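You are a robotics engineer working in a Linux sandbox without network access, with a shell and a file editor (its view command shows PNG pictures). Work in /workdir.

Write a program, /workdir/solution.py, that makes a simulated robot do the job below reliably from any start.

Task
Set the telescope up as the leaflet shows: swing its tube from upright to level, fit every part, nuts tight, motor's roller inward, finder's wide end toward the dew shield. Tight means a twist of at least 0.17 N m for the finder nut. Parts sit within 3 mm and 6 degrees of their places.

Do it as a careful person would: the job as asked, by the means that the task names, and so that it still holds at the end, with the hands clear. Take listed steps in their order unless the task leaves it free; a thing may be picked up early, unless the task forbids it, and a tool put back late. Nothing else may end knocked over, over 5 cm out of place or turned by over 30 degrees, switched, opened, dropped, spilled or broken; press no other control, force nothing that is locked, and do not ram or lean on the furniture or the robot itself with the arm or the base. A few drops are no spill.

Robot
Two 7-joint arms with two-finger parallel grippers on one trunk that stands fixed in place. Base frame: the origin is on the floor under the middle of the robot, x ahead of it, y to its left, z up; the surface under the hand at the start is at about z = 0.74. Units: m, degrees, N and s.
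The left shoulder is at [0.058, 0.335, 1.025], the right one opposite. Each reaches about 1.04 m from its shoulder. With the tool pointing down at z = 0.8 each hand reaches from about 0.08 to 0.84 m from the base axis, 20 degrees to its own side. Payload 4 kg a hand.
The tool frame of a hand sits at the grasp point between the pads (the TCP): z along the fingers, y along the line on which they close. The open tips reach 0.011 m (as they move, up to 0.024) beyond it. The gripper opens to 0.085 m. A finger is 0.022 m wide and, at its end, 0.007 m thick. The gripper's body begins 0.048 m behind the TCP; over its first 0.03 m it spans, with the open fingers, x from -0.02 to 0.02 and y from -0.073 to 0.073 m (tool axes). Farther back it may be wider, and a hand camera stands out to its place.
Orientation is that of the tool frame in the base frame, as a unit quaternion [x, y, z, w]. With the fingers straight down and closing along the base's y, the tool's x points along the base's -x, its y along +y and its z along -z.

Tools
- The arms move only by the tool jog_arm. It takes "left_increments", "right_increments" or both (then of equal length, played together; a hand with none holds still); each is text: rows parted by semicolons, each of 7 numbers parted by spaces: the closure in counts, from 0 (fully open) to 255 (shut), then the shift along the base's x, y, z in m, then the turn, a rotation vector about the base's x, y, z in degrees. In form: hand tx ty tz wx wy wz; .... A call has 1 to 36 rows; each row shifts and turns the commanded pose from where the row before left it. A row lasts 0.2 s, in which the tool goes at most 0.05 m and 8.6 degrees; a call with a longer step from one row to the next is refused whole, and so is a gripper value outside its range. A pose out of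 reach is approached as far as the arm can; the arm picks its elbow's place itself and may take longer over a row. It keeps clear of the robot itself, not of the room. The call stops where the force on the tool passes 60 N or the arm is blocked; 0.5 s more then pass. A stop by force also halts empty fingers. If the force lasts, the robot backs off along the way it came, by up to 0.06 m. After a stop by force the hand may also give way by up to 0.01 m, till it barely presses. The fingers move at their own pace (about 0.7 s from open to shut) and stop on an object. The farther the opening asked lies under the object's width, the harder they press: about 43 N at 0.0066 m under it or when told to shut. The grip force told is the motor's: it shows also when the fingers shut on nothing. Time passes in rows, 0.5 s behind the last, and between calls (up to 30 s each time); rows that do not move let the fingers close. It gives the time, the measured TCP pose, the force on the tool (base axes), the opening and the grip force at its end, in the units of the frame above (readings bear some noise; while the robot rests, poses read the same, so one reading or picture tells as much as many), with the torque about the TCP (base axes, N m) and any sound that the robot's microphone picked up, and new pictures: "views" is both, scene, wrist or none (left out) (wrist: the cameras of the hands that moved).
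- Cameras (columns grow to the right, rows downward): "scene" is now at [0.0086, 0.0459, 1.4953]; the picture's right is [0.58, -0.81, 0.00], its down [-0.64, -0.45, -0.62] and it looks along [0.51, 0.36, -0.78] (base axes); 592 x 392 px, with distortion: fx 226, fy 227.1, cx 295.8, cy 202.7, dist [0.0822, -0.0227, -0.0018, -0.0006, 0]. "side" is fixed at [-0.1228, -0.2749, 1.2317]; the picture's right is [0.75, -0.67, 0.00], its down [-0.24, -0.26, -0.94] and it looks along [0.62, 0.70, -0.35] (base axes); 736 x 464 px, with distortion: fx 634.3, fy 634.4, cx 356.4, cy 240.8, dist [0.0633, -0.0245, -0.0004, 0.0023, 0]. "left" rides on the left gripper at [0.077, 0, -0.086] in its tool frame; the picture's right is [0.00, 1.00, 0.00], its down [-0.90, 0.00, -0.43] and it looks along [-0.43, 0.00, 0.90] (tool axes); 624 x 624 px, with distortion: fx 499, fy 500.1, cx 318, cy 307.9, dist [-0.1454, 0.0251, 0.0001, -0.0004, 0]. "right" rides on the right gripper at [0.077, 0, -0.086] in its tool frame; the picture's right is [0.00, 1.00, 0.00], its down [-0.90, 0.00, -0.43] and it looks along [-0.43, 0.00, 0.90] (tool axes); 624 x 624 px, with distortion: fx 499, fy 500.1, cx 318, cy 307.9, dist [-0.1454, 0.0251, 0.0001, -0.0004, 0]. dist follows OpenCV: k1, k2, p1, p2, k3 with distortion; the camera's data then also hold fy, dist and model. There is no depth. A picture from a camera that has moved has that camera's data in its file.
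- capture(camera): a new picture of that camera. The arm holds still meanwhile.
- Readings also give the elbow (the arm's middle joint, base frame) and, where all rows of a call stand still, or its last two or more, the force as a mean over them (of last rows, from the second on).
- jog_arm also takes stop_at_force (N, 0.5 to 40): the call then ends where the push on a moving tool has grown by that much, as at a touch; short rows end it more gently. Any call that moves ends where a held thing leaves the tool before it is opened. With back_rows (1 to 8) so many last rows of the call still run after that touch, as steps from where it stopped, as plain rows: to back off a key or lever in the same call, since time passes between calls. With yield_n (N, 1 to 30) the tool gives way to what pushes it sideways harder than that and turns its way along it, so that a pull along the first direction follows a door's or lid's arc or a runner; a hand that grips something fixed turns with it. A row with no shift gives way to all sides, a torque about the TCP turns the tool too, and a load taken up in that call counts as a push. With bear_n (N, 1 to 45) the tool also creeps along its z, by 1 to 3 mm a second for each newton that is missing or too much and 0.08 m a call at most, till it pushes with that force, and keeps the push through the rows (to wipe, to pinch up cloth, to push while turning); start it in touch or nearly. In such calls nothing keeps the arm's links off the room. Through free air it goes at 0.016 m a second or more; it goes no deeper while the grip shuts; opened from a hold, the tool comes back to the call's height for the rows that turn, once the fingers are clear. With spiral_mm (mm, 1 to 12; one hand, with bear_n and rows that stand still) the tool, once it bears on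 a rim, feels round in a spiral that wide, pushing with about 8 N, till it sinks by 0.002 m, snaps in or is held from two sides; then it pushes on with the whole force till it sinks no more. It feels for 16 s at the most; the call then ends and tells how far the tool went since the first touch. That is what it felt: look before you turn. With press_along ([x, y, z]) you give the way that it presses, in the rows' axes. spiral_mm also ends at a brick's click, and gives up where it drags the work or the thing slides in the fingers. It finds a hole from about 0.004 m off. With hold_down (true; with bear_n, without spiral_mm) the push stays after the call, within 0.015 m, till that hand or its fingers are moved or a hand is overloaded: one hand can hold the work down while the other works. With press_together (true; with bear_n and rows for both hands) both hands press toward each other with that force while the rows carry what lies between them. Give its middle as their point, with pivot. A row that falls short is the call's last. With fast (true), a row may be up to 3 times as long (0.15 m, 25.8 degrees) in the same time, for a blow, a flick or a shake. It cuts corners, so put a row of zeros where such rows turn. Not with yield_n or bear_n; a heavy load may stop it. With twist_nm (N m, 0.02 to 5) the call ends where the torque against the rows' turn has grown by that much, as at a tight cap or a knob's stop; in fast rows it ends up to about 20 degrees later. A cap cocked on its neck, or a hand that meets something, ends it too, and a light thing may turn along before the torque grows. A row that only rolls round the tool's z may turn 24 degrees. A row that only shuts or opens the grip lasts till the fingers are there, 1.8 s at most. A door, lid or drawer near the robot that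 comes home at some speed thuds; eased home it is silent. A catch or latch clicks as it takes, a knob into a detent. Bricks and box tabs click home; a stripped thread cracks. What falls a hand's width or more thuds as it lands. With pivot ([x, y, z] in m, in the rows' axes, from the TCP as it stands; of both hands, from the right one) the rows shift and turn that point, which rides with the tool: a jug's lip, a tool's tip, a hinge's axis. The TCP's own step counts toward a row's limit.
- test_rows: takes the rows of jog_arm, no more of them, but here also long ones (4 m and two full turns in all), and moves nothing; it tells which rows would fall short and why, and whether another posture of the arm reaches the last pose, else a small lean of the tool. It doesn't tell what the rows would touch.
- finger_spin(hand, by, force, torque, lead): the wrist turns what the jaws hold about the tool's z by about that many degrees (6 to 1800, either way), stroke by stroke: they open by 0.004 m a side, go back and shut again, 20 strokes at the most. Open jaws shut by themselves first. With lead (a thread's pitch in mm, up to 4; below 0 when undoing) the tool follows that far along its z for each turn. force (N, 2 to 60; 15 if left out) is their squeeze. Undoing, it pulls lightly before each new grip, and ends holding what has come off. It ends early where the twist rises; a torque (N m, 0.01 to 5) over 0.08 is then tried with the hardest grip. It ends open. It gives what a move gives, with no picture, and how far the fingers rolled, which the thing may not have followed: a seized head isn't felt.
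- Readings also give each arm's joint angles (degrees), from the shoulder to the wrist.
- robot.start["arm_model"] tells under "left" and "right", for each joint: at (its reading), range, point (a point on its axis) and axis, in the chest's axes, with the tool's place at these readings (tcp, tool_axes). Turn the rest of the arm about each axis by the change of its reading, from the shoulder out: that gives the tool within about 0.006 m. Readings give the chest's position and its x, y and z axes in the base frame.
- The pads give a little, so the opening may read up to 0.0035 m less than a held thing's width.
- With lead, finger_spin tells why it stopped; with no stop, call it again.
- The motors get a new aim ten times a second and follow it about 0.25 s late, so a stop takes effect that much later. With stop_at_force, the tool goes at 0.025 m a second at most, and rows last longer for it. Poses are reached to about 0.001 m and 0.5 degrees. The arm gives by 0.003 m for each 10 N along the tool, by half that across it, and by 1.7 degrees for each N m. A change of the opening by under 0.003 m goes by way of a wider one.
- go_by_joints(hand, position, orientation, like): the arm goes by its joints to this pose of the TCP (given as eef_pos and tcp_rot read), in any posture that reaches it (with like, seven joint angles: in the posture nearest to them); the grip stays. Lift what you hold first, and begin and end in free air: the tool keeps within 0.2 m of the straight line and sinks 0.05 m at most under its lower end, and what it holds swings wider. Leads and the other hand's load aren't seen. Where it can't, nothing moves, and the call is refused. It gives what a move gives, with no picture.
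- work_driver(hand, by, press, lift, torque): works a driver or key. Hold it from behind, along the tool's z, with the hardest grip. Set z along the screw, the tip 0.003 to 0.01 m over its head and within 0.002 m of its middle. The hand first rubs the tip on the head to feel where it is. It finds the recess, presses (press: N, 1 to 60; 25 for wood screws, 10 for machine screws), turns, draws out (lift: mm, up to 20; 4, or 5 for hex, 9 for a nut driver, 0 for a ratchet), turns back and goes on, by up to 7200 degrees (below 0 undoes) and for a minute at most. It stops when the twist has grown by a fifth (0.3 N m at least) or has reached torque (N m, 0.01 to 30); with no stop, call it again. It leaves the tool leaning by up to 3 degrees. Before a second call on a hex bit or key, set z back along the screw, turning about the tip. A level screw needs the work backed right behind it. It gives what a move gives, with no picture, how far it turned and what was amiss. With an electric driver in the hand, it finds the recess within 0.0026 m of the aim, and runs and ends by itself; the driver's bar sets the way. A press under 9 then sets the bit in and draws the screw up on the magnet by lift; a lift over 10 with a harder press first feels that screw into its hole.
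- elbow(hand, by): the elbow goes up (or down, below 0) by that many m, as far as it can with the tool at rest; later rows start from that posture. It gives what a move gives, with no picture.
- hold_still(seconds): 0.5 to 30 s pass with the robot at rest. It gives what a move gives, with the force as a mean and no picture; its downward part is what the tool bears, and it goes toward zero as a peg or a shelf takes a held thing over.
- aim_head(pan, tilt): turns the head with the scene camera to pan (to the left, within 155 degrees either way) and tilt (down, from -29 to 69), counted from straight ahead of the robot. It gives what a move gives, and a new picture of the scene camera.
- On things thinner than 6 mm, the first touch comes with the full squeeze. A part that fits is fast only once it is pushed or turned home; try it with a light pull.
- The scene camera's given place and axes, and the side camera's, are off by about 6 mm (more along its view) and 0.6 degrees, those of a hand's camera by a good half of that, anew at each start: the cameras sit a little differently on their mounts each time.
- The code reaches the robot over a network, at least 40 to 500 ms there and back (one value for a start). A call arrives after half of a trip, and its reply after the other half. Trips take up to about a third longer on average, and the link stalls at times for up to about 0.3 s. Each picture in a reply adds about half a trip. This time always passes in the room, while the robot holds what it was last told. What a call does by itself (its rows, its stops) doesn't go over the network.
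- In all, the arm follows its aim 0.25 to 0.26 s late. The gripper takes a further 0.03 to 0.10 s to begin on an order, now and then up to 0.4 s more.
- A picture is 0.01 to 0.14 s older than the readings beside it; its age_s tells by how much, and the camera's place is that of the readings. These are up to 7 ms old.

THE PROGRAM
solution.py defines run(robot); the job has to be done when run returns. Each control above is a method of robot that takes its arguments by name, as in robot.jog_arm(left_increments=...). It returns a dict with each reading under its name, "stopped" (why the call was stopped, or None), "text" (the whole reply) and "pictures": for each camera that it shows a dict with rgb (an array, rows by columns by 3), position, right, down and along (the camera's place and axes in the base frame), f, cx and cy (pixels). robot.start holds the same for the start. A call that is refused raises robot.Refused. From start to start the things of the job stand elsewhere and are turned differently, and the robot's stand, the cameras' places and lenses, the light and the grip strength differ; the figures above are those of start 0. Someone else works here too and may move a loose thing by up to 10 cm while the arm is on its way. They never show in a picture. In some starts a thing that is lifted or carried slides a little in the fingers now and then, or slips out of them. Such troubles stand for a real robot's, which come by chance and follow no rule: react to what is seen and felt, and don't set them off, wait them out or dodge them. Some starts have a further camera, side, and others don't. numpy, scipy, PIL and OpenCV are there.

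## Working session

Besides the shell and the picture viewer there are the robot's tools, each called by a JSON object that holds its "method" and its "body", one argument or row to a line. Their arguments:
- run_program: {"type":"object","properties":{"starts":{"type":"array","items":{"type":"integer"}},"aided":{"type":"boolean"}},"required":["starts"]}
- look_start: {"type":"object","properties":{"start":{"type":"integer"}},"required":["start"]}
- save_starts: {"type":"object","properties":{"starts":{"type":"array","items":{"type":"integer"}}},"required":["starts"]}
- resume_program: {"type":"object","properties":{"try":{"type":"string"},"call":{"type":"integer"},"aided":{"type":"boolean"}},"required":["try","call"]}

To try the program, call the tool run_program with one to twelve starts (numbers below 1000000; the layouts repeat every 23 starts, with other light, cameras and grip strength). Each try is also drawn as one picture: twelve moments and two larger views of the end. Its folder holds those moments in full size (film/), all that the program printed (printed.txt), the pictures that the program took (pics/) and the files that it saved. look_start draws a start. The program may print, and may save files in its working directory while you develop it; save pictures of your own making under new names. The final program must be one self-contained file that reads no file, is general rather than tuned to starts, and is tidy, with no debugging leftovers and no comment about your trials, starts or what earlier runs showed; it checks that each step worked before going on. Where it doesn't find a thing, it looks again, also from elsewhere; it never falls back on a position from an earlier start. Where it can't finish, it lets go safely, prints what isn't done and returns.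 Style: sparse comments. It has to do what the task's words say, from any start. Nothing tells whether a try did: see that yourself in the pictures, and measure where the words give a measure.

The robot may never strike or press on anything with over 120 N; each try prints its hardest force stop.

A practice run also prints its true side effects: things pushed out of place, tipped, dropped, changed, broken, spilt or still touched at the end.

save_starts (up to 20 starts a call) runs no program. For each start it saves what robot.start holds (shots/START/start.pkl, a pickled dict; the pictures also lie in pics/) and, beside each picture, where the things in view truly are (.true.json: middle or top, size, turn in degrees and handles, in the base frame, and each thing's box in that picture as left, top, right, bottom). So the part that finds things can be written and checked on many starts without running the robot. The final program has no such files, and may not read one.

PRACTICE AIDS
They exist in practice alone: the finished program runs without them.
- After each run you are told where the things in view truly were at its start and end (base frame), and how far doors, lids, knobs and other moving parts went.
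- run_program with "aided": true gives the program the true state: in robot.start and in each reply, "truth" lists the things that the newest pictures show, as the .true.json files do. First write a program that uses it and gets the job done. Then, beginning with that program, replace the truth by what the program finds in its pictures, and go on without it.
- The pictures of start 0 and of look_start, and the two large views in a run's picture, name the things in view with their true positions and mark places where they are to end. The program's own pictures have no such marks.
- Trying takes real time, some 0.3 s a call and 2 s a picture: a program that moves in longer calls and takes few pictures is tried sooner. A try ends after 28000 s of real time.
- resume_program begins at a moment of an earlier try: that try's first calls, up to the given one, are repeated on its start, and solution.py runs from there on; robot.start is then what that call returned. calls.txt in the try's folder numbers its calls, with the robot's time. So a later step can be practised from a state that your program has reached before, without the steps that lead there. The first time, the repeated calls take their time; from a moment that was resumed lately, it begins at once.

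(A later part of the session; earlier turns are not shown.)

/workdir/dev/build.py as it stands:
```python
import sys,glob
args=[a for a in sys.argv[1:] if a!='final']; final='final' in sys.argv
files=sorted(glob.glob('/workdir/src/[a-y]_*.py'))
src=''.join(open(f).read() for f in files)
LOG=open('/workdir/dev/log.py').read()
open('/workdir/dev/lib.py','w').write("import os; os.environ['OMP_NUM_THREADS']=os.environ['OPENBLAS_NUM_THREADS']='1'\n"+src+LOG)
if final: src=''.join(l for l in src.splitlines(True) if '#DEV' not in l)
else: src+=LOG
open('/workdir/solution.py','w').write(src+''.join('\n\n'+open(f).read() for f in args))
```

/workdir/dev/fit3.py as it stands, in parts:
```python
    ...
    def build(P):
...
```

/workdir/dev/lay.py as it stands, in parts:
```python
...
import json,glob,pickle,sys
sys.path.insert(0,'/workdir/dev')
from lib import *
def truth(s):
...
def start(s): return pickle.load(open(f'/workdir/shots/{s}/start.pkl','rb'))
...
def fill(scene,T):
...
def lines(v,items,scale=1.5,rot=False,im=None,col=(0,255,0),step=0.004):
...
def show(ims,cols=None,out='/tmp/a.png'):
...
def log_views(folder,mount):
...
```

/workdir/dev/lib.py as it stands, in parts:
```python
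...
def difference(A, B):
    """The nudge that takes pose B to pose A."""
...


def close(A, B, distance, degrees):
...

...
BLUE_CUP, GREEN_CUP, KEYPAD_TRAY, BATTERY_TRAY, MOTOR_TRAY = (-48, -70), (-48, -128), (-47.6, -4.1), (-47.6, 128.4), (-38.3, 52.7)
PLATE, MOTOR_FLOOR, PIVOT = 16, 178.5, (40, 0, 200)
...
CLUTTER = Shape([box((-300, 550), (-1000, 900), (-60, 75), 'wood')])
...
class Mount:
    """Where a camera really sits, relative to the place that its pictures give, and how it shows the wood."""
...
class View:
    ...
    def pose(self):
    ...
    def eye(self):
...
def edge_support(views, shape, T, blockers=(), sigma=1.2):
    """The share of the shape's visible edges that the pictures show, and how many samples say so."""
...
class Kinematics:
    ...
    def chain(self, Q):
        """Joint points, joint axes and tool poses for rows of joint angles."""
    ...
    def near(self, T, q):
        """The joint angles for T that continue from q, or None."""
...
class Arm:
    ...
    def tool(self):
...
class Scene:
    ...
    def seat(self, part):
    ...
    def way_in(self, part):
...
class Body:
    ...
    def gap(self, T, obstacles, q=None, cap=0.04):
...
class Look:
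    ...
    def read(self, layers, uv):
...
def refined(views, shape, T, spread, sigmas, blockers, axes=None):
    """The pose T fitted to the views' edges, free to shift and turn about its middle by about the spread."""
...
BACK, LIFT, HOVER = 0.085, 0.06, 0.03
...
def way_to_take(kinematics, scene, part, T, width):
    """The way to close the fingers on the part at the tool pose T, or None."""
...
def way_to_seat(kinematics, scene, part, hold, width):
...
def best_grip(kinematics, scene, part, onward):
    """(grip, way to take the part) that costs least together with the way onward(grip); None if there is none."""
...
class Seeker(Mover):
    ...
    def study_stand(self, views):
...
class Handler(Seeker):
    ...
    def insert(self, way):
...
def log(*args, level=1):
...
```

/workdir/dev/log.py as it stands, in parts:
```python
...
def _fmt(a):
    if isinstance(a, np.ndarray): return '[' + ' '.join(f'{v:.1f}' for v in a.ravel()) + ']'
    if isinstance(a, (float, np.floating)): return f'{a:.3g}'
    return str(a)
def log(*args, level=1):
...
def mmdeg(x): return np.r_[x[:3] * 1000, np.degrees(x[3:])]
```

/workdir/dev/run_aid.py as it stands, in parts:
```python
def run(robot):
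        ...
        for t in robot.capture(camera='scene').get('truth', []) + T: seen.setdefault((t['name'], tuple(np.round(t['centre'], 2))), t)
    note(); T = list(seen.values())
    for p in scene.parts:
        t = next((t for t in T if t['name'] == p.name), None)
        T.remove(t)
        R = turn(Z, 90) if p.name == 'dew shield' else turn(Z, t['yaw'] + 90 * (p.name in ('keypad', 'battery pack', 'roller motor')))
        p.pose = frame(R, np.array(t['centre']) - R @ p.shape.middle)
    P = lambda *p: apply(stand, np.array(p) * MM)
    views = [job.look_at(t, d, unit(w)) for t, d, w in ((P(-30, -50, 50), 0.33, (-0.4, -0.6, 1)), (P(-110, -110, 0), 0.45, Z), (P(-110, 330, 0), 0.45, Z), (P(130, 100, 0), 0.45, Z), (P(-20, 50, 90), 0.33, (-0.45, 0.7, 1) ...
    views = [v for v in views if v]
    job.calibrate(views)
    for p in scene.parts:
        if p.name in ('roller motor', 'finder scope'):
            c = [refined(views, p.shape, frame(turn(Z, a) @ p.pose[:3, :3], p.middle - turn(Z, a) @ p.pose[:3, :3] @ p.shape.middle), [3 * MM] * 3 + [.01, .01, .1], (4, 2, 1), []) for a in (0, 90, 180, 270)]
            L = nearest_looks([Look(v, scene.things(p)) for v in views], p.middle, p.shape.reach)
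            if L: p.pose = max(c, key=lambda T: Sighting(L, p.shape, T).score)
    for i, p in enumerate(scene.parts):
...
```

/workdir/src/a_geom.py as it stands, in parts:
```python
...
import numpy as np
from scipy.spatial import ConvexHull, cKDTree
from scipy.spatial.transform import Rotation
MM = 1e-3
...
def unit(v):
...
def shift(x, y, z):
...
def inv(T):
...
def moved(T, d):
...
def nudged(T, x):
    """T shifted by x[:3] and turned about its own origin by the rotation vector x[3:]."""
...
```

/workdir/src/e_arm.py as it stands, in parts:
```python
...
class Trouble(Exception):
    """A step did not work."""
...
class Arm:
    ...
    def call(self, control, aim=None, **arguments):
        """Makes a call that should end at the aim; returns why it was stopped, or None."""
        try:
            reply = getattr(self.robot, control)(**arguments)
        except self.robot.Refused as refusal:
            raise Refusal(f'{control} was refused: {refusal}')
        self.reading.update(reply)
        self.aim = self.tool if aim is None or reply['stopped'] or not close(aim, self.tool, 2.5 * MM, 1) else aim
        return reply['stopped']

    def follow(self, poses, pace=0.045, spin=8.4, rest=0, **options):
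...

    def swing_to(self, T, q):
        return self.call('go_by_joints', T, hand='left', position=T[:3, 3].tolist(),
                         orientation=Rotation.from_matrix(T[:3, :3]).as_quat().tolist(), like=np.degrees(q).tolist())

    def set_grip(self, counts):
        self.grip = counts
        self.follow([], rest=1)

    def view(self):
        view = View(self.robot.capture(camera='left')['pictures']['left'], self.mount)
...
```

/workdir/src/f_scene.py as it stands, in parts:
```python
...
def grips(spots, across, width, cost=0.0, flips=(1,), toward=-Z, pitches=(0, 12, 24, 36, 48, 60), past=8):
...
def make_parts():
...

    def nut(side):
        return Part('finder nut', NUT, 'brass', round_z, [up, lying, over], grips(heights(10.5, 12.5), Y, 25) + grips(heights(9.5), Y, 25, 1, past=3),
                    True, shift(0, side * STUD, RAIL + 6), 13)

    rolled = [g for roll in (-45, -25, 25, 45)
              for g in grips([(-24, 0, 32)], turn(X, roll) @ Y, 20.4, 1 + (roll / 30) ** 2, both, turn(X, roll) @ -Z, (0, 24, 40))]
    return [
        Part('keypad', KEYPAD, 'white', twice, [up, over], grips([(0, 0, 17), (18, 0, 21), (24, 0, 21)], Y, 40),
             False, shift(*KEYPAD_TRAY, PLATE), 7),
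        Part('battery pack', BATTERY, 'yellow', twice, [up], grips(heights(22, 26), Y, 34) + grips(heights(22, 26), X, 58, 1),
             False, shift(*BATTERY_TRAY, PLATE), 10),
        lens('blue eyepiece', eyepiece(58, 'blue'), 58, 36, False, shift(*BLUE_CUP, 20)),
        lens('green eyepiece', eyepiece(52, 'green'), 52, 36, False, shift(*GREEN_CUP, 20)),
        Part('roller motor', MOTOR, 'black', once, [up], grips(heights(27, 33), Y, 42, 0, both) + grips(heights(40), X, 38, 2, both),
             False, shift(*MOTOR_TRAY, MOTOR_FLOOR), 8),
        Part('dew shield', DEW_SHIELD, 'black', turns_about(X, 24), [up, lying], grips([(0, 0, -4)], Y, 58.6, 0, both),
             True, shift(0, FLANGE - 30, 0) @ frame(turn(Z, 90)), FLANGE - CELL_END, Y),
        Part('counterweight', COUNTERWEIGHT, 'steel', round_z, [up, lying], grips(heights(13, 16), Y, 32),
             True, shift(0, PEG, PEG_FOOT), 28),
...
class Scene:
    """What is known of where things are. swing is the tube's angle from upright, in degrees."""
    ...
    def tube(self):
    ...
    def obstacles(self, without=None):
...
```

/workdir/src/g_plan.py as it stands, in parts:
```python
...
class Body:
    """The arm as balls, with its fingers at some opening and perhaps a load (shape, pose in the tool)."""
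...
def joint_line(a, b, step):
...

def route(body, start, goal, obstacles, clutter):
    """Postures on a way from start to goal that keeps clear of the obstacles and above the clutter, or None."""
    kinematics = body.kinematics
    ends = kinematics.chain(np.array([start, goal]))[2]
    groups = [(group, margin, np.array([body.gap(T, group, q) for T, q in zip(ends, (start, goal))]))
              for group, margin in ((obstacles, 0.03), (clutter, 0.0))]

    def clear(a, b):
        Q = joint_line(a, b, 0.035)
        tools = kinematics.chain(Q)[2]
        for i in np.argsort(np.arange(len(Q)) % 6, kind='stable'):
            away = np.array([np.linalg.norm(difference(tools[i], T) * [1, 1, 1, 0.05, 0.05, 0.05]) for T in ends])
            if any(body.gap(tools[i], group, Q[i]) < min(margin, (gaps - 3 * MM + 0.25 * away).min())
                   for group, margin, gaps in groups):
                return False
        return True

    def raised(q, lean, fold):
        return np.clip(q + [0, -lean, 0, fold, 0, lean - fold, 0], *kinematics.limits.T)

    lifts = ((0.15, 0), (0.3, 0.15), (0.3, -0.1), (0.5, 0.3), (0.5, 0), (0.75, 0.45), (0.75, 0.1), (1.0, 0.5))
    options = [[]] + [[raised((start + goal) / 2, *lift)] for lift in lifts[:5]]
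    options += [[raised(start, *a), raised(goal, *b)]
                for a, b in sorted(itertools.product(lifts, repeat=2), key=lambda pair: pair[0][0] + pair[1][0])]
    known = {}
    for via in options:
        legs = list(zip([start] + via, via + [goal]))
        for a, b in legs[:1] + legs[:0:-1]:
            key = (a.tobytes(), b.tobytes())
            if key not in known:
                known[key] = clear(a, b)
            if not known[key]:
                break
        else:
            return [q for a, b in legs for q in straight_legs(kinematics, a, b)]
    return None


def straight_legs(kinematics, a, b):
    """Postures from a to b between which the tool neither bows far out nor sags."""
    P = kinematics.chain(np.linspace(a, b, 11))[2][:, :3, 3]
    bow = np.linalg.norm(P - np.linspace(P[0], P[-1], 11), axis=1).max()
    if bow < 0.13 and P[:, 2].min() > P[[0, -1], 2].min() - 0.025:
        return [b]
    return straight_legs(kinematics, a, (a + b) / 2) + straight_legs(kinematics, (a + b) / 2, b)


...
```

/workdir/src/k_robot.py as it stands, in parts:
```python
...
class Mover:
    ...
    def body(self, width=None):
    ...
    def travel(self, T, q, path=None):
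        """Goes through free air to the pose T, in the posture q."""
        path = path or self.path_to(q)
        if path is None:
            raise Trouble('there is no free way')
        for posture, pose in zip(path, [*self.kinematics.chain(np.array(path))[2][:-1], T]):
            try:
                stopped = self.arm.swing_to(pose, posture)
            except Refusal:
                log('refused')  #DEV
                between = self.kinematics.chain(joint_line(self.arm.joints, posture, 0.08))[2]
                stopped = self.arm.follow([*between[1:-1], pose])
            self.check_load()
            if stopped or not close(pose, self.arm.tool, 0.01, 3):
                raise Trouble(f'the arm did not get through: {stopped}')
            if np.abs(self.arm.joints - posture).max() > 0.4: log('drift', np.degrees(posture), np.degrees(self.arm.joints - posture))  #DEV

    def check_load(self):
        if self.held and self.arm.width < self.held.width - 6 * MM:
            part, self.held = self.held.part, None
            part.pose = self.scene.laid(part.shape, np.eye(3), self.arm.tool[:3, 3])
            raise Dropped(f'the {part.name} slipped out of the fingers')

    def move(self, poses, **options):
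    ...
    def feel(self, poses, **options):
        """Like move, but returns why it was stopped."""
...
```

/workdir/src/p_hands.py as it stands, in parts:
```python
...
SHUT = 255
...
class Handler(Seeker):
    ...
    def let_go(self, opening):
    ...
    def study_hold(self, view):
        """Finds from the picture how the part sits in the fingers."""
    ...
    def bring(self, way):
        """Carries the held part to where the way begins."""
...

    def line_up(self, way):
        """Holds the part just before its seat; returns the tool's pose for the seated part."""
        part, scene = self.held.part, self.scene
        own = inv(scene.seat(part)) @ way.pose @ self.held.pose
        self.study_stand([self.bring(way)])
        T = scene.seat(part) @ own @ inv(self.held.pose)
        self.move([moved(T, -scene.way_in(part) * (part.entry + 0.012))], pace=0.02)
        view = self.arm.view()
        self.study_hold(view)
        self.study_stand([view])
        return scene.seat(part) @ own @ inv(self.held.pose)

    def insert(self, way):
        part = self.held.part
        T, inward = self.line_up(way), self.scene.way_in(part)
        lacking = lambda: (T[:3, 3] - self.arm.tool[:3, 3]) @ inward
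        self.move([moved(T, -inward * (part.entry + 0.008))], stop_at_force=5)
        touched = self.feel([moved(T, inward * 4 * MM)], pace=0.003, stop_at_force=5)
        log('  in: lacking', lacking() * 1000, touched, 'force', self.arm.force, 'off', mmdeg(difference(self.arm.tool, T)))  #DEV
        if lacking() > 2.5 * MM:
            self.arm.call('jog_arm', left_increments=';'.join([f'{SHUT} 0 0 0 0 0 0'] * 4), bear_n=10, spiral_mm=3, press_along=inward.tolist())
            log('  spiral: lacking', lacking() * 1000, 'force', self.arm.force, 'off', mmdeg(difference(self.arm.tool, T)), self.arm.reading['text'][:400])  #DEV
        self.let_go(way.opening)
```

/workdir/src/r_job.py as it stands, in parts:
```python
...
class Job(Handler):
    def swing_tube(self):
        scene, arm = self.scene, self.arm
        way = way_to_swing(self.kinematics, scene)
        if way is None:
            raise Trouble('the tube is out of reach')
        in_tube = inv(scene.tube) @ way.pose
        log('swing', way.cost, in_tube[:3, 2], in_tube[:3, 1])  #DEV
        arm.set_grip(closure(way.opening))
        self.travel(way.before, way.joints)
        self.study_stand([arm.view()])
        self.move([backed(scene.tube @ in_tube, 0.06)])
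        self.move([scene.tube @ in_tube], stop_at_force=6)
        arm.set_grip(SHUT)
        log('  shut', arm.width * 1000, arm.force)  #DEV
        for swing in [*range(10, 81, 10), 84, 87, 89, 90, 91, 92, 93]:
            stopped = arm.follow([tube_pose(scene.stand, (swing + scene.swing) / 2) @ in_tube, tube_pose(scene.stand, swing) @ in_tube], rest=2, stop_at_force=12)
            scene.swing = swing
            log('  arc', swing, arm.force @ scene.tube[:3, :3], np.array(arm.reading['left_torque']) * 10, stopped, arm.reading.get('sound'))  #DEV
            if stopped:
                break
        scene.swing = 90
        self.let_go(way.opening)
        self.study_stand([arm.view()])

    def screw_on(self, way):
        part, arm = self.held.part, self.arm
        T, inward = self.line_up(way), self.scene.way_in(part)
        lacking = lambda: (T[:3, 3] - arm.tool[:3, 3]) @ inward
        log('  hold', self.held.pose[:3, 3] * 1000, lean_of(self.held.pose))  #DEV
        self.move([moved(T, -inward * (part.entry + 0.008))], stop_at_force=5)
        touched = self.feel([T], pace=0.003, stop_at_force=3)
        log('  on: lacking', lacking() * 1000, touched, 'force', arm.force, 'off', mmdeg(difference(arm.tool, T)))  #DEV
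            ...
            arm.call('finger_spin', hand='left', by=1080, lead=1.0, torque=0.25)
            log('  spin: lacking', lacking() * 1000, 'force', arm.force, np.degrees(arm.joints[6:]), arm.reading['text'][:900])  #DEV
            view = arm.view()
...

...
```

View /tmp/a.png

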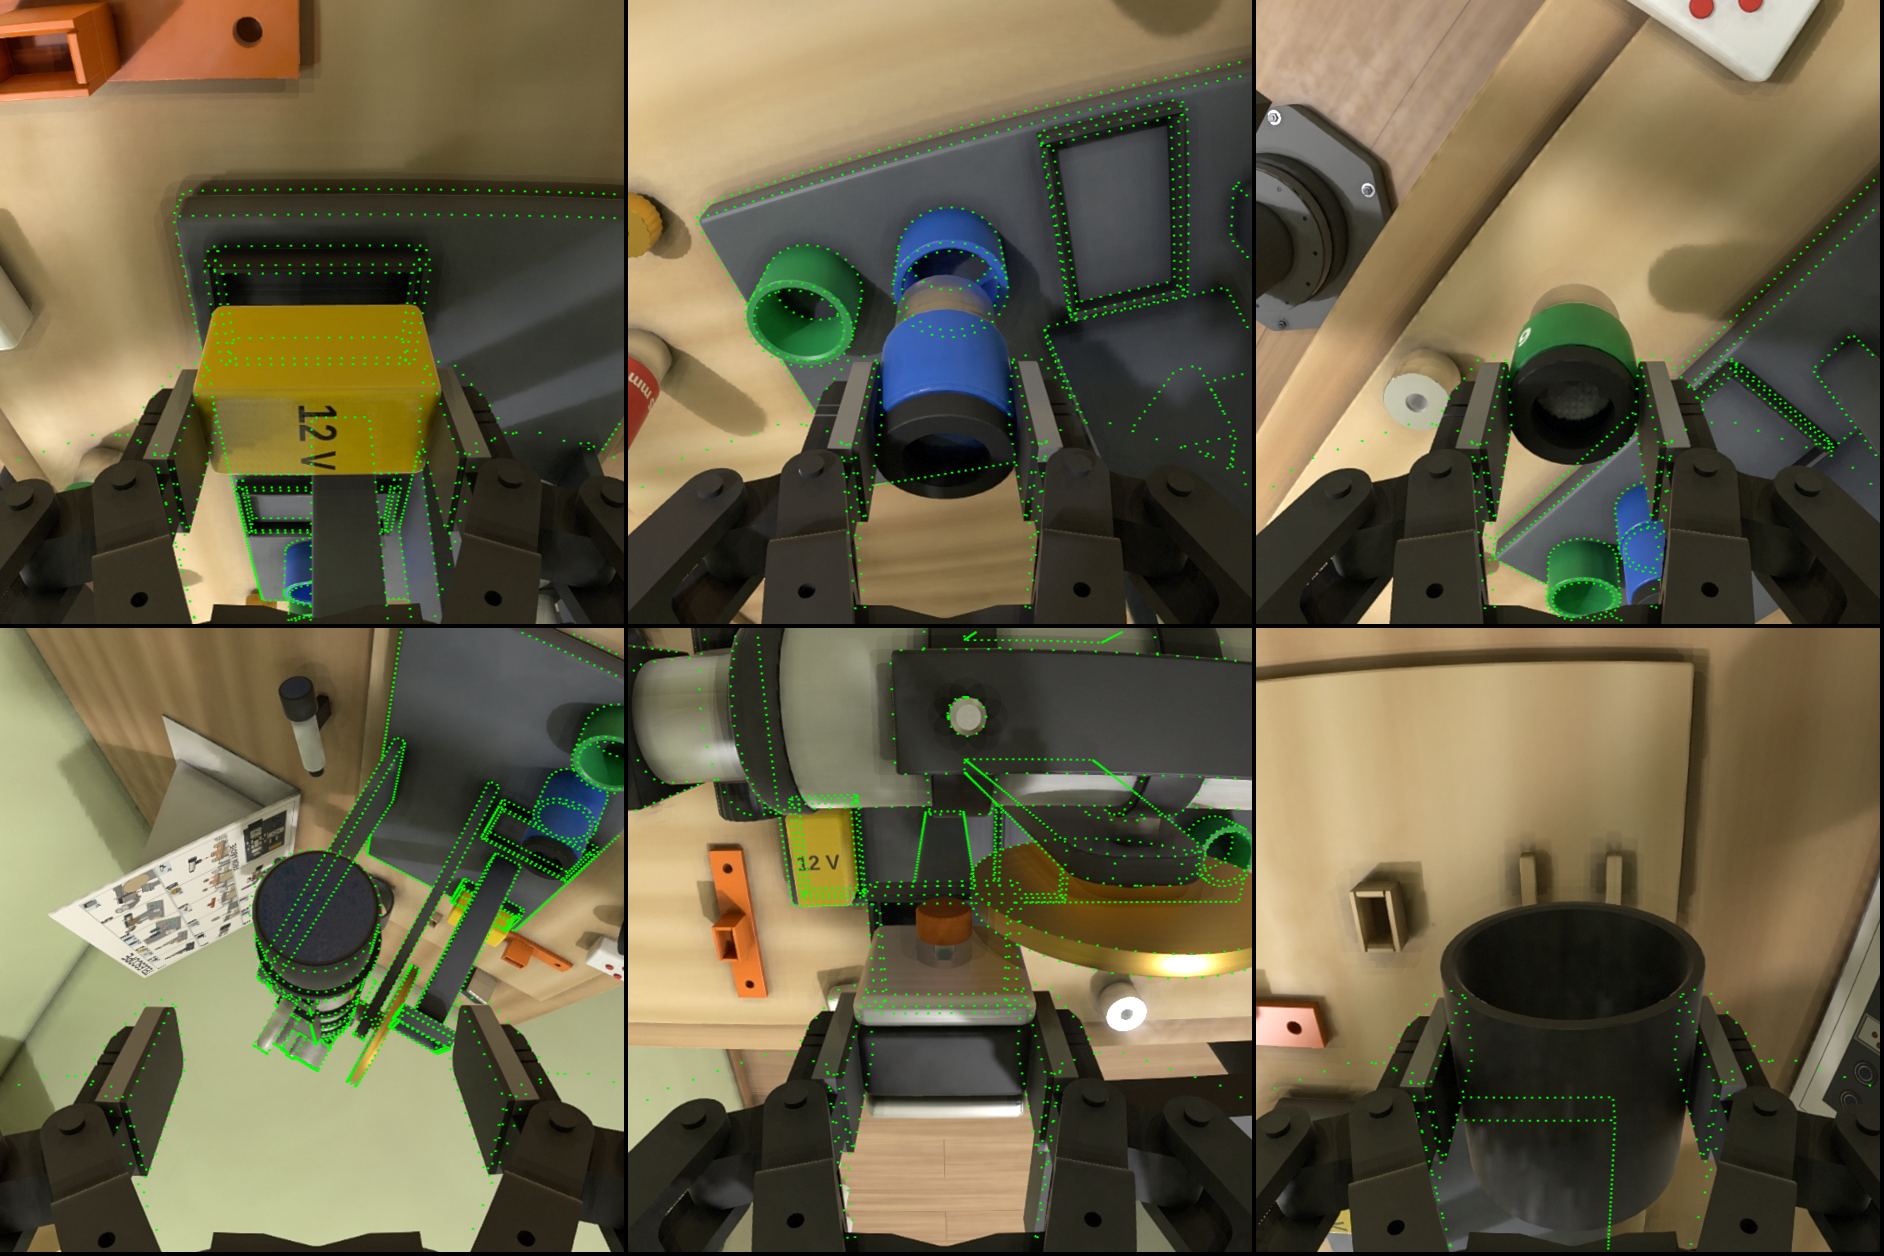

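```bash
cd /workdir
python3 - <<'E'
p='/workdir/src/g_plan.py'; s=open(p).read()
old=s[s.index("    def raised(q"):s.index("def straight_legs")]
new='''    nodes = [start, goal] + [q for end in (start, goal, (start + goal) / 2) for q in postures_above(kinematics, end)]
    nodes = np.array(nodes[:2] + [q for q in nodes[2:] if clear(q, q)])
    lengths, checked = np.abs(nodes[:, None] - nodes).max(2) + 0.3 * np.linalg.norm(nodes[:, None] - nodes, axis=2) + 0.4, set()
    while len(checked) < 150:
        previous, path = dijkstra(lengths, indices=1, return_predecessors=True)[1], [0]
        if previous[0] < 0:
            break
        while path[-1] != 1:
            path.append(previous[path[-1]])
        for a, b in zip(path, path[1:]):
            if (a, b) not in checked:
                checked.add((a, b))
                if not clear(nodes[a], nodes[b]):
                    lengths[a, b] = lengths[b, a] = 0
                    break
        else:
            return [q for a, b in zip(path, path[1:]) for q in straight_legs(kinematics, nodes[a], nodes[b])]
    return None


def postures_above(kinematics, q):
    T = kinematics.chain(q[None])[2][0]
    inward = unit((kinematics.shoulder - T[:3, 3]) * [1, 1, 0])
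    moves = [0.06 * Z, 0.14 * Z, 0.24 * Z, -0.08 * T[:3, 2], 0.1 * (Z + inward), 0.2 * (Z + 0.6 * inward), 0.06 * Z - 0.12 * X]
    lifts = ((0.15, 0), (0.3, 0.15), (0.3, -0.1), (0.5, 0.3), (0.5, 0), (0.75, 0.45), (0.75, 0.1), (1.0, 0.5))
    found = [kinematics.near(moved(T, move), q) for move in moves]
    return ([posture for posture in found if posture is not None]
            + [np.clip(q + [0, -lean, 0, fold, 0, lean - fold, 0], *kinematics.limits.T) for lean, fold in lifts])


'''
s=s.replace(old,new)
s=s.replace("""        Q = joint_line(a, b, 0.035)
        tools""","""        Q = np.unique(joint_line(a, b, 0.035), axis=0)
        tools""")
open(p,'w').write(s)
p='/workdir/src/a_geom.py'; s=open(p).read()
s=s.replace("from scipy.spatial import","from scipy.sparse.csgraph import dijkstra\nfrom scipy.spatial import"); open(p,'w').write(s)
p='/workdir/src/f_scene.py'; s=open(p).read()
s=s.replace("shift(*KEYPAD_TRAY, PLATE), 7)","shift(*KEYPAD_TRAY, PLATE + 2), 5)").replace("shift(*BATTERY_TRAY, PLATE), 10)","shift(*BATTERY_TRAY, PLATE + 2), 8)")
s=s.replace("grips([(0, 0, 17), (18, 0, 21), (24, 0, 21)], Y, 40)","grips([(0, 0, 17), (18, 0, 19.5), (24, 0, 19.5)], Y, 40)")
open(p,'w').write(s)
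E
python3 dev/build.py; cat > /tmp/t.py <<'E'
import sys,time; sys.path.insert(0,'/workdir/dev')
from lay import *
s=16;k=Kinematics(start(s),'left'); sc=Scene(); fill(sc,truth(s)); p=sc.parts[0]
for g in p.grips:
    w=way_to_seat(k,sc,p,inv(g.pose),g.width)
    if w: print(np.round(g.pose[:3,3]*1000),np.round(g.pose[:3,2],2),g.cost,w.cost,[x and round(x.cost,2) for x in [way_to_take(k,sc,p,p.pose@T@g.pose,g.width) for T in p.turns]])
sc.swing=90; p=sc.parts[5]
g,w=best_grip(k,sc,p,lambda g:way_to_seat(k,sc,p,inv(g.pose),g.width)); w2=way_to_seat(k,sc,p,inv(g.pose),g.width)
t=time.time(); r=route(Body(k,g.width,(p.shape,inv(g.pose))),k.near(moved(w.pose,LIFT*Z),w.joints),w2.joints,sc.obstacles(p),[(CLUTTER,sc.ground)]); print(time.time()-t, r and np.round(np.degrees(r)))
m=Mount(); m.pose=nudged(np.eye(4),np.array([1.4,-0.3,-8.9,2.5,-3.3,5.8])*MM); v=log_views('/workdir/runs/010_start16',m)[31]
for sig in ((12,8,5,3,2,1.5),(5,3,2,1.5)):
    P=refined([v],p.shape,v.tool@inv(g.pose),[4*MM,.6*MM,4*MM,.02,.12,.02],sig,[],v.tool[:3,:3]); print(np.round((inv(v.tool)@P)[:3,3]*1000,1),edge_support([v],p.shape,P,sigma=2))
show([lines(v,[(p.shape,P)],1.3,step=0.002)])
E
rm -f /tmp/a.png; python3 /tmp/t.py
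```

```text
2.1953773498535156 [[-41.  60.   0.  34.  -0.  86. -49.]
 [-41.  44.   0.  35.  -0. 101. -49.]
 [  5.  23.   0.  67.   0.  89. -95.]
 [  5.  28.   0.  87.  -0.  65. -95.]]
[0.3 0.6 5.8] (np.float64(0.7689885011544807), np.float64(503.65))
[0.3 0.6 5.8] (np.float64(0.7690205787451083), np.float64(503.65))
```

```bash
cd /workdir && tail -12 runs/010_start16/calls.txt | cut -c1-260; cat > /tmp/t.py <<'E'
import sys,time; sys.path.insert(0,'/workdir/dev')
from lay import *
np.set_printoptions(suppress=True,linewidth=160)
V=log_views('/workdir/runs/010_start16',Mount())
for i in (29,30,31): print(np.round(V[i].tool[:3,3],4),np.round(V[i].tool[:3,2],4),np.round(V[i].tool[:3,1],4))
E
python3 /tmp/t.py
```

```text
121 248.0 s go_by_joints
122 252.9 s go_by_joints
123 255.1 s go_by_joints
124 255.3 s capture
125 256.5 s jog_arm
126 260.7 s jog_arm
127 260.9 s capture
128 262.1 s jog_arm
129 263.9 s jog_arm
130 265.3 s jog_arm
131 266.6 s jog_arm
132 266.9 s capture
[0.5704 0.7747 0.873 ] [ 0.0019  0.0026 -1.    ] [ 1.     -0.0021  0.0019]
[0.5725 0.7753 0.7881] [ 0.0014 -0.0098 -1.    ] [ 1.     -0.002   0.0015]
[0.5705 0.7751 0.85  ] [ 0.0017 -0.0087 -1.    ] [ 1.     -0.0016  0.0017]
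```

```bash
cd /workdir && python3 - <<'E'
p='/workdir/src/f_scene.py'; s=open(p).read()
s=s.replace("grips([(0, 0, 17), (18, 0, 19.5), (24, 0, 19.5)], Y, 40)","grips([(0, 0, 17), (18, 0, 19.5), (24, 0, 19.5)], Y, 40, 0, both)")
open(p,'w').write(s)
p='/workdir/src/e_arm.py'; s=open(p).read()
s=s.replace("""        self.reading.update(reply)
""","""        self.reading.update(reply)
        if aim is not None and not reply['stopped'] and not close(aim, self.tool, 1.2 * MM, 0.6): log('lag', control, mmdeg(difference(self.tool, aim)), np.degrees(self.joints).round(), level=3)  #DEV
        if reply.get('sound') or 'sound' in reply['text']: log('SOUND', [l for l in reply['text'].splitlines() if 'sound' in l], level=3)  #DEV
""")
s=s.replace("not close(aim, self.tool, 2.5 * MM, 1)","not close(aim, self.tool, 4 * MM, 1.5)")
open(p,'w').write(s)
p='/workdir/dev/log.py'; s=open(p).read()
s+='''def said(arm): return ' | '.join(l for l in arm.reading['text'].splitlines() if not l.startswith(('left_', 'right_', 'time', 'chest', 'head', 'truth')))[:500]
'''
s=s.replace("    return str(a)","    return str(a).replace('(left hand): the force on the tool changed by as much as was asked; the commanded pose now lies on the row\\'s line, as far along as the tool got','F')")
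open(p,'w').write(s)
for p in ('/workdir/src/p_hands.py','/workdir/src/r_job.py'):
    s=open(p).read()
    s=s.replace("self.arm.reading['text'][:400]","said(self.arm)").replace("arm.reading['text'][:900]","said(arm)")
    s=s.replace("for swing in [*range(10, 81, 10), 84, 87, 89, 90, 91, 92, 93]:","for swing in [*range(10, 81, 10), 88, 93]:")
    s=s.replace("            log('  arc', swing, arm.force @ scene.tube[:3, :3], np.array(arm.reading['left_torque']) * 10, stopped, arm.reading.get('sound'))  #DEV\n","")
    open(p,'w').write(s)
p='/workdir/dev/run_aid.py'; s=open(p).read()
s=s.replace("(P(-20, 50, 90), 0.33, (-0.45, 0.7, 1)))]","(P(-20, 50, 90), 0.33, (-0.45, 0.7, 1)), (P(-48, 110, 20), 0.22, (-0.6, 0.7, 1)), (P(-48, -90, 30), 0.22, (-0.2, -0.7, 1)))]")
open(p,'w').write(s)
E
python3 dev/build.py dev/run_aid.py
```

```text
(no output)
```

{"method": "run_program", "body": {
  "starts": [39],
  "aided": true
}}

```text
start 39: the program ran to its end; ended at 65 s after 32 calls; force stops 0; side effects: scope keypad is still touched; picture: runs/011_start39/film.png
truly, at the start (base frame, m): roller motor middle [0.386, 0.918, 0.761], turned -27.0 degrees; battery pack middle [0.409, 0.765, 0.766], turned -85.0 degrees; keypad middle [0.303, 0.63, 0.76], turned -81.0 degrees; blue eyepiece middle [0.302, 0.326, 0.778], turned -21.0 degrees; green eyepiece middle [0.34, 0.51, 0.775], turned -65.0 degrees; red eyepiece middle [0.473, 0.269, 0.782], turned 168.0 degrees; barlow lens middle [0.682, 0.266, 0.77], turned -86.0 degrees; counterweight middle [0.318, 0.423, 0.76], turned -25.0 degrees; dew shield middle [0.57, 0.775, 0.781], turned -1.0 degrees; finder bracket middle [0.387, 0.718, 0.764], turned -1.0 degrees; finder scope middle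 [0.656, 0.503, 0.763], turned -81.0 degrees; finder nut middle [0.406, 0.315, 0.756], turned -23.0 degrees; finder nut middle [0.697, 0.154, 0.747], turned -164.0 degrees; telescope tube middle [0.538, 0.512, 0.956], turned to -0.0 degrees (shut 0.0, open 90.0); telescope stand middle [0.5, 0.51, 0.857], turned -90.0 degrees; telescope board middle [0.455, 0.51, 0.75], turned -90.0 degrees
truly, at the end (base frame, m): roller motor middle [0.386, 0.918, 0.761], turned -27.0 degrees; battery pack middle [0.409, 0.765, 0.766], turned -85.0 degrees; keypad middle [0.302, 0.629, 0.821], turned -80.0 degrees; blue eyepiece middle [0.302, 0.326, 0.778], turned -21.0 degrees; green eyepiece middle [0.34, 0.51, 0.775], turned -65.0 degrees; red eyepiece middle [0.473, 0.269, 0.782], turned 168.0 degrees; barlow lens middle [0.682, 0.266, 0.77], turned -86.0 degrees; counterweight middle [0.318, 0.423, 0.76], turned -25.0 degrees; dew shield middle [0.57, 0.775, 0.781], turned -1.0 degrees; finder bracket middle [0.387, 0.718, 0.764], turned -1.0 degrees; finder scope middle [0.656, 0.503, 0.763], turned -81.0 degrees; finder nut middle [0.406, 0.315, 0.756], turned -22.0 degrees; finder nut middle [0.697, 0.154, 0.747], turned -164.0 degrees; telescope board middle [0.455, 0.51, 0.75], turned -90.0 degrees; telescope stand middle [0.5, 0.51, 0.857], turned -90.0 degrees; telescope tube middle [0.538, 0.512, 0.956], turned to -0.0 degrees (shut 0.0, open 90.0)
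truly, parts that move: telescope tube turns from 0 (shut) to 90 (open) degrees: -0 at the start, -0 to -0 on the way, -0 at the end
   65 keypad TROUBLE there is no free way
```

```bash
cd /workdir && grep -v " pic " runs/011_start39/log.txt | cut -c1-300; cat > /tmp/t.py <<'E'
import sys,time; sys.path.insert(0,'/workdir/dev')
from lay import *
np.set_printoptions(suppress=True,linewidth=160)
s=16;k=Kinematics(start(s),'left'); sc=Scene(); fill(sc,truth(s)); p=sc.parts[0]
g,w=best_grip(k,sc,p,lambda g:way_to_seat(k,sc,p,inv(g.pose),g.width)); w2=way_to_seat(k,sc,p,inv(g.pose),g.width)
b=Body(k,g.width,(p.shape,inv(g.pose))); q=k.near(moved(w.pose,LIFT*Z),w.joints); ob=sc.obstacles(p)
print(np.degrees(q).round(),np.degrees(w2.joints).round())
for e in (q,w2.joints):
    print([ (round(b.gap(k.chain(x[None])[2][0],ob,x)*1000),round(b.gap(k.chain(x[None])[2][0],[(CLUTTER,sc.ground)],x)*1000)) for x in [e]+postures_above(k,e)])
t=time.time(); r=route(b,q,w2.joints,ob,[(CLUTTER,sc.ground)]); print(time.time()-t, r and np.round(np.degrees(r)))
E
python3 /tmp/t.py
```

```text
   42   calibrated [0.2 -0.6 1.8 -2.8 13.3 0.3 4.1 0.3 0.5 0.2 3.0]
   42   take keypad grip 0.94 way 0.658 lean 24 q [-37.9 43.0 0.0 84.2 11.8 74.5 23.6]
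   56     confirm [0.3 -0.7 0.2 -0.2 0.2 0.4] 0.908
   61       lag jog_arm [-0.6 1.9 -0.5 0.1 -0.1 0.0] [-40.0 48.0 1.0 93.0 13.0 61.0 22.0]
   61     confirm [0.5 0.2 0.4 -0.1 -0.0 -0.0] 0.842
   63       lag jog_arm [-0.4 1.7 -0.2 0.1 -0.1 0.0] [-40.0 48.0 1.0 93.0 13.0 61.0 22.0]
   63     shut 40 of 40 force [-0.8 0.0 0.4]
   65     hold [-0.3 0.7 0.0 0.0 -0.0 -0.1] support 0.813
   65 keypad TROUBLE there is no free way
[-40.  41.   0.  92.  13.  68.  24.] [-36.  25.   0. 132. -77.  14. -70.]
[(10, -15), (38, 40), (40, 40), (40, 40), (28, 40), (40, 40), (40, 40), (40, 40), (34, 40), (40, 40), (40, 40), (40, 40), (40, 40), (40, 40), (40, 40), (-10, 40)]
[(9, -22), (0, 38), (1, 40), (24, 40), (25, 40), (40, 40), (40, 40), (-3, 40), (26, 40), (5, 40), (25, 40), (40, 40), (40, 40), (40, 40), (40, 40)]
4.5744524002075195 None
```

```bash
cd /workdir && python3 - <<'E'
p='/workdir/src/g_plan.py'; s=open(p).read()
old=s[s.index("def route("):s.index("def straight_legs")]
new='''def route(body, start, goal, obstacles, clutter):
    """Legs (posture, whether the tool goes straight) that keep clear of obstacles and above the clutter, or None."""
    kinematics = body.kinematics
    ends = kinematics.chain(np.array([start, goal]))[2]
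    groups = [(group, margin, np.array([body.gap(T, group, q) for T, q in zip(ends, (start, goal))]))
              for group, margin in ((obstacles, 0.028), (clutter, 0.0))]

    def clear(a, b):
        Q = np.unique(joint_line(a, b, 0.035), axis=0)
        tools = kinematics.chain(Q)[2]
        for i in np.argsort(np.arange(len(Q)) % 6, kind='stable'):
            away = np.array([np.linalg.norm(difference(tools[i], T) * [1, 1, 1, 0.05, 0.05, 0.05]) for T in ends])
            if any(body.gap(tools[i], group, Q[i]) < min(margin, (gaps - 2 * MM + 0.5 * away).min())
                   for group, margin, gaps in groups):
                return False
        return True

    def clear_straight(end, q):
        T, needed = kinematics.chain(q[None])[2][0], min(groups[0][2][end] - 2.5 * MM, 8 * MM)
        line = np.linspace(ends[end], T, 2 + int(np.linalg.norm(T[:3, 3] - ends[end][:3, 3]) / 0.01))
        return all(body.gap(pose, obstacles, cap=0.01) > needed for pose in line)

    nodes, straight = [start, goal], {}
    for end, q in enumerate((start, goal, (start + goal) / 2)):
        for posture, shifted in postures_above(kinematics, q):
            if clear(posture, posture):
                if shifted and end < 2:
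                    straight[(end, len(nodes))] = straight[(len(nodes), end)] = end, posture
                nodes.append(posture)
    nodes, checked = np.array(nodes), set()
    lengths = np.abs(nodes[:, None] - nodes).max(2) + 0.3 * np.linalg.norm(nodes[:, None] - nodes, axis=2) + 0.4
    for leg in straight:
        lengths[leg] *= 0.4
    while len(checked) < 200:
        previous, path = dijkstra(lengths, indices=1, return_predecessors=True)[1], [0]
        if previous[0] < 0:
            break
        while path[-1] != 1:
            path.append(previous[path[-1]])
        legs = list(zip(path, path[1:]))
        for leg in [leg for leg in legs if leg not in checked]:
            checked.add(leg)
            if not (clear_straight(*straight[leg]) if leg in straight else clear(*nodes[list(leg)])):
                lengths[leg] = lengths[leg[::-1]] = 0
                break
        else:
            return [(q, (a, b) in straight) for a, b in legs
                    for q in ([nodes[b]] if (a, b) in straight else straight_legs(kinematics, nodes[a], nodes[b]))]
    return None


def postures_above(kinematics, q):
    """Postures higher than q or farther back, and whether the tool is merely shifted in them."""
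    T = kinematics.chain(q[None])[2][0]
    inward, back = unit((kinematics.shoulder - T[:3, 3]) * [1, 1, 0]), -T[:3, 2]
    moves = [0.06 * Z, 0.14 * Z, 0.24 * Z, 0.07 * back, 0.14 * back, 0.1 * (Z + inward), 0.2 * (Z + 0.6 * inward),
             0.06 * Z - 0.1 * X]
    lifts = ((0.15, 0), (0.3, 0.15), (0.3, -0.1), (0.5, 0.3), (0.5, 0), (0.75, 0.45), (0.75, 0.1), (1.0, 0.5))
    shifted = [kinematics.near(moved(T, move), q) for move in moves]
    raised = [np.clip(q + [0, -lean, 0, fold, 0, lean - fold, 0], *kinematics.limits.T) for lean, fold in lifts]
    return [(posture, True) for posture in shifted if posture is not None] + [(posture, False) for posture in raised]


'''
s=s.replace(old,new); open(p,'w').write(s)
p='/workdir/src/k_robot.py'; s=open(p).read()
old=s[s.index("        for posture, pose in zip(path"):s.index("    def check_load")]
new='''        poses = self.kinematics.chain(np.array([posture for posture, _ in path]))[2]
        for (posture, straight), pose in zip(path, [*poses[:-1], T]):
            stopped = self.arm.follow([pose], pace=0.025) if straight else self.arm.swing_to(pose, posture)
            self.check_load()
            if stopped or not close(pose, self.arm.tool, 0.01, 3):
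                raise Trouble(f'the arm did not get through: {stopped}')
            if np.abs(self.arm.joints - posture).max() > 0.4: log('drift', np.degrees(posture), np.degrees(self.arm.joints - posture))  #DEV

'''
s=s.replace(old,new); open(p,'w').write(s)
p='/workdir/src/e_arm.py'; s=open(p).read()
old=s[s.index("    def swing_to"):s.index("    def set_grip")]
new='''    def swing_to(self, T, q):
        try:
            return self.call('go_by_joints', T, hand='left', position=T[:3, 3].tolist(),
                             orientation=Rotation.from_matrix(T[:3, :3]).as_quat().tolist(), like=np.degrees(q).tolist())
        except Refusal:
            log('refused', np.degrees(q))  #DEV
            return self.follow([*self.kinematics.chain(joint_line(self.joints, q, 0.08))[2][1:-1], T])

'''
s=s.replace(old,new); open(p,'w').write(s)
p='/workdir/src/p_hands.py'; s=open(p).read()
old=s[s.index("    def line_up"):]
new='''    def steer(self, T):
        """Takes out what the tool falls short of T, as far as small steps do."""
        for _ in range(3):
            error = difference(T, self.arm.tool)
            log('  steer', mmdeg(error), level=2)  #DEV
            if np.linalg.norm(error[:3]) < 0.5 * MM:
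                break
            self.feel([nudged(self.arm.aim, 0.8 * error)], stop_at_force=5)

    def line_up(self, way):
        """Holds the part just before its seat; returns the tool's pose for the seated part."""
        part, scene = self.held.part, self.scene
        own = inv(scene.seat(part)) @ way.pose @ self.held.pose
        self.study_stand([self.bring(way)])
        T = scene.seat(part) @ own @ inv(self.held.pose)
        self.move([moved(T, -scene.way_in(part) * (part.entry + 0.012))], pace=0.02)
        view = self.arm.view()
        self.study_hold(view)
        self.study_stand([view])
        T = scene.seat(part) @ own @ inv(self.held.pose)
        before = moved(T, -scene.way_in(part) * (part.entry + 0.003))
        self.feel([before], stop_at_force=5)
        self.steer(before)
        return T

    def insert(self, way):
        part = self.held.part
        T, inward = self.line_up(way), self.scene.way_in(part)
        lacking = lambda: (T[:3, 3] - self.arm.tool[:3, 3]) @ inward
        touched = self.feel([moved(self.arm.aim, inward * (lacking() + 4 * MM))], pace=0.003, stop_at_force=5)
        log('  in: lacking', lacking() * 1000, touched, 'force', self.arm.force, 'off', mmdeg(difference(self.arm.tool, T)))  #DEV
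        if lacking() > 2.5 * MM:
            self.arm.call('jog_arm', left_increments=';'.join([f'{SHUT} 0 0 0 0 0 0'] * 4), bear_n=10, spiral_mm=3, press_along=inward.tolist())
            log('  spiral: lacking', lacking() * 1000, 'force', self.arm.force, 'off', mmdeg(difference(self.arm.tool, T)), said(self.arm))  #DEV
        self.let_go(way.opening)
'''
s=s.replace(old,new); open(p,'w').write(s)
p='/workdir/src/r_job.py'; s=open(p).read()
s=s.replace("""        self.move([moved(T, -inward * (part.entry + 0.008))], stop_at_force=5)
        touched = self.feel([T], pace=0.003, stop_at_force=3)
""","""        touched = self.feel([moved(arm.aim, inward * lacking())], pace=0.003, stop_at_force=3)
"""); open(p,'w').write(s)
E
python3 dev/build.py dev/run_aid.py; sed -i 's/r and np.round(np.degrees(r)))/r and [(np.degrees(q).round(),s) for q,s in r])/; /^for e in/,+1d' /tmp/t.py; python3 /tmp/t.py
```

```text
[-40.  41.   0.  92.  13.  68.  24.] [-36.  25.   0. 132. -77.  14. -70.]
1.8830389976501465 [(array([-48.,  29.,   0., 103.,  16.,  68.,  31.]), True), (array([-51.,   8.,   0., 140., -48.,  25., -86.]), False), (array([-36.,  25.,   0., 132., -77.,  14., -70.]), True)]
```

{"method": "run_program", "body": {
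  "starts": [39],
  "aided": true
}}

```text
start 39: the program ran to its end; ended at 663 s after 294 calls; force stops 0; side effects: scope nut1 is still touched; picture: runs/012_start39/film.png
truly, at the start (base frame, m): roller motor middle [0.386, 0.918, 0.761], turned -27.0 degrees; battery pack middle [0.409, 0.765, 0.766], turned -85.0 degrees; keypad middle [0.303, 0.63, 0.76], turned -81.0 degrees; blue eyepiece middle [0.302, 0.326, 0.778], turned -21.0 degrees; green eyepiece middle [0.34, 0.51, 0.775], turned -65.0 degrees; red eyepiece middle [0.473, 0.269, 0.782], turned 168.0 degrees; barlow lens middle [0.682, 0.266, 0.77], turned -86.0 degrees; counterweight middle [0.318, 0.423, 0.76], turned -25.0 degrees; dew shield middle [0.57, 0.775, 0.781], turned -1.0 degrees; finder bracket middle [0.387, 0.718, 0.764], turned -1.0 degrees; finder scope middle [0.656, 0.503, 0.763], turned -81.0 degrees; finder nut middle [0.406, 0.315, 0.756], turned -23.0 degrees; finder nut middle [0.697, 0.154, 0.747], turned -164.0 degrees; telescope tube middle [0.538, 0.512, 0.956], turned to -0.0 degrees (shut 0.0, open 90.0); telescope stand middle [0.5, 0.51, 0.857], turned -90.0 degrees; telescope board middle [0.455, 0.51, 0.75], turned -90.0 degrees
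truly, at the end (base frame, m): roller motor middle [0.469, 0.562, 0.949], turned -90.0 degrees; battery pack middle [0.452, 0.638, 0.784], turned -90.0 degrees; keypad middle [0.452, 0.504, 0.778], turned 90.0 degrees; blue eyepiece middle [0.453, 0.439, 0.798], turned 151.0 degrees; green eyepiece middle [0.452, 0.381, 0.795], turned -88.0 degrees; red eyepiece middle [0.473, 0.269, 0.782], turned 168.0 degrees; barlow lens middle [0.682, 0.266, 0.77], turned -86.0 degrees; counterweight middle [0.541, 0.414, 0.988], turned -150.0 degrees; dew shield middle [0.541, 0.356, 0.948], turned 62.0 degrees; finder bracket middle [0.541, 0.511, 0.994], turned 90.0 degrees; finder scope middle [0.656, 0.503, 0.763], turned -81.0 degrees; finder nut middle [0.541, 0.462, 0.992], turned 178.0 degrees; finder nut middle [0.696, 0.154, 0.807], turned -164.0 degrees; yellow plug middle [0.727, 0.084, 0.747], turned -90.0 degrees; yellow lead middle [0.613, 0.052, 0.743]; yellow plug middle [0.727, 0.02, 0.747], turned -90.0 degrees
truly, parts that move: telescope tube turns from 0 (shut) to 90 (open) degrees: -0 at the start, -0 to 90 on the way, 90 at the end
   94 keypad seated [-2.7 0.7 0.1] 1.68 0.268
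  129 battery pack seated [-0.9 -2.0 0.3] 0.715 0.484
  171 blue eyepiece seated [-2.3 0.3 1.1] 1.88 0.757
  214 green eyepiece seated [-1.0 -1.2 1.1] 1.3 0.653
  284 roller motor seated [0.2 -0.2 0.1] 0.647 0.626
  340 dew shield seated [1.4 -4.9 -2.4] 1.63 0.41
  383 counterweight seated [-0.1 -0.5 -0.7] 0.464 0.65
  419 finder bracket seated [0.2 0.8 -0.8] 0.357 0.834
  644 finder nut seated [-0.1 -1.1 1.6] 1.61 0.868
  663 finder nut TROUBLE no way
```

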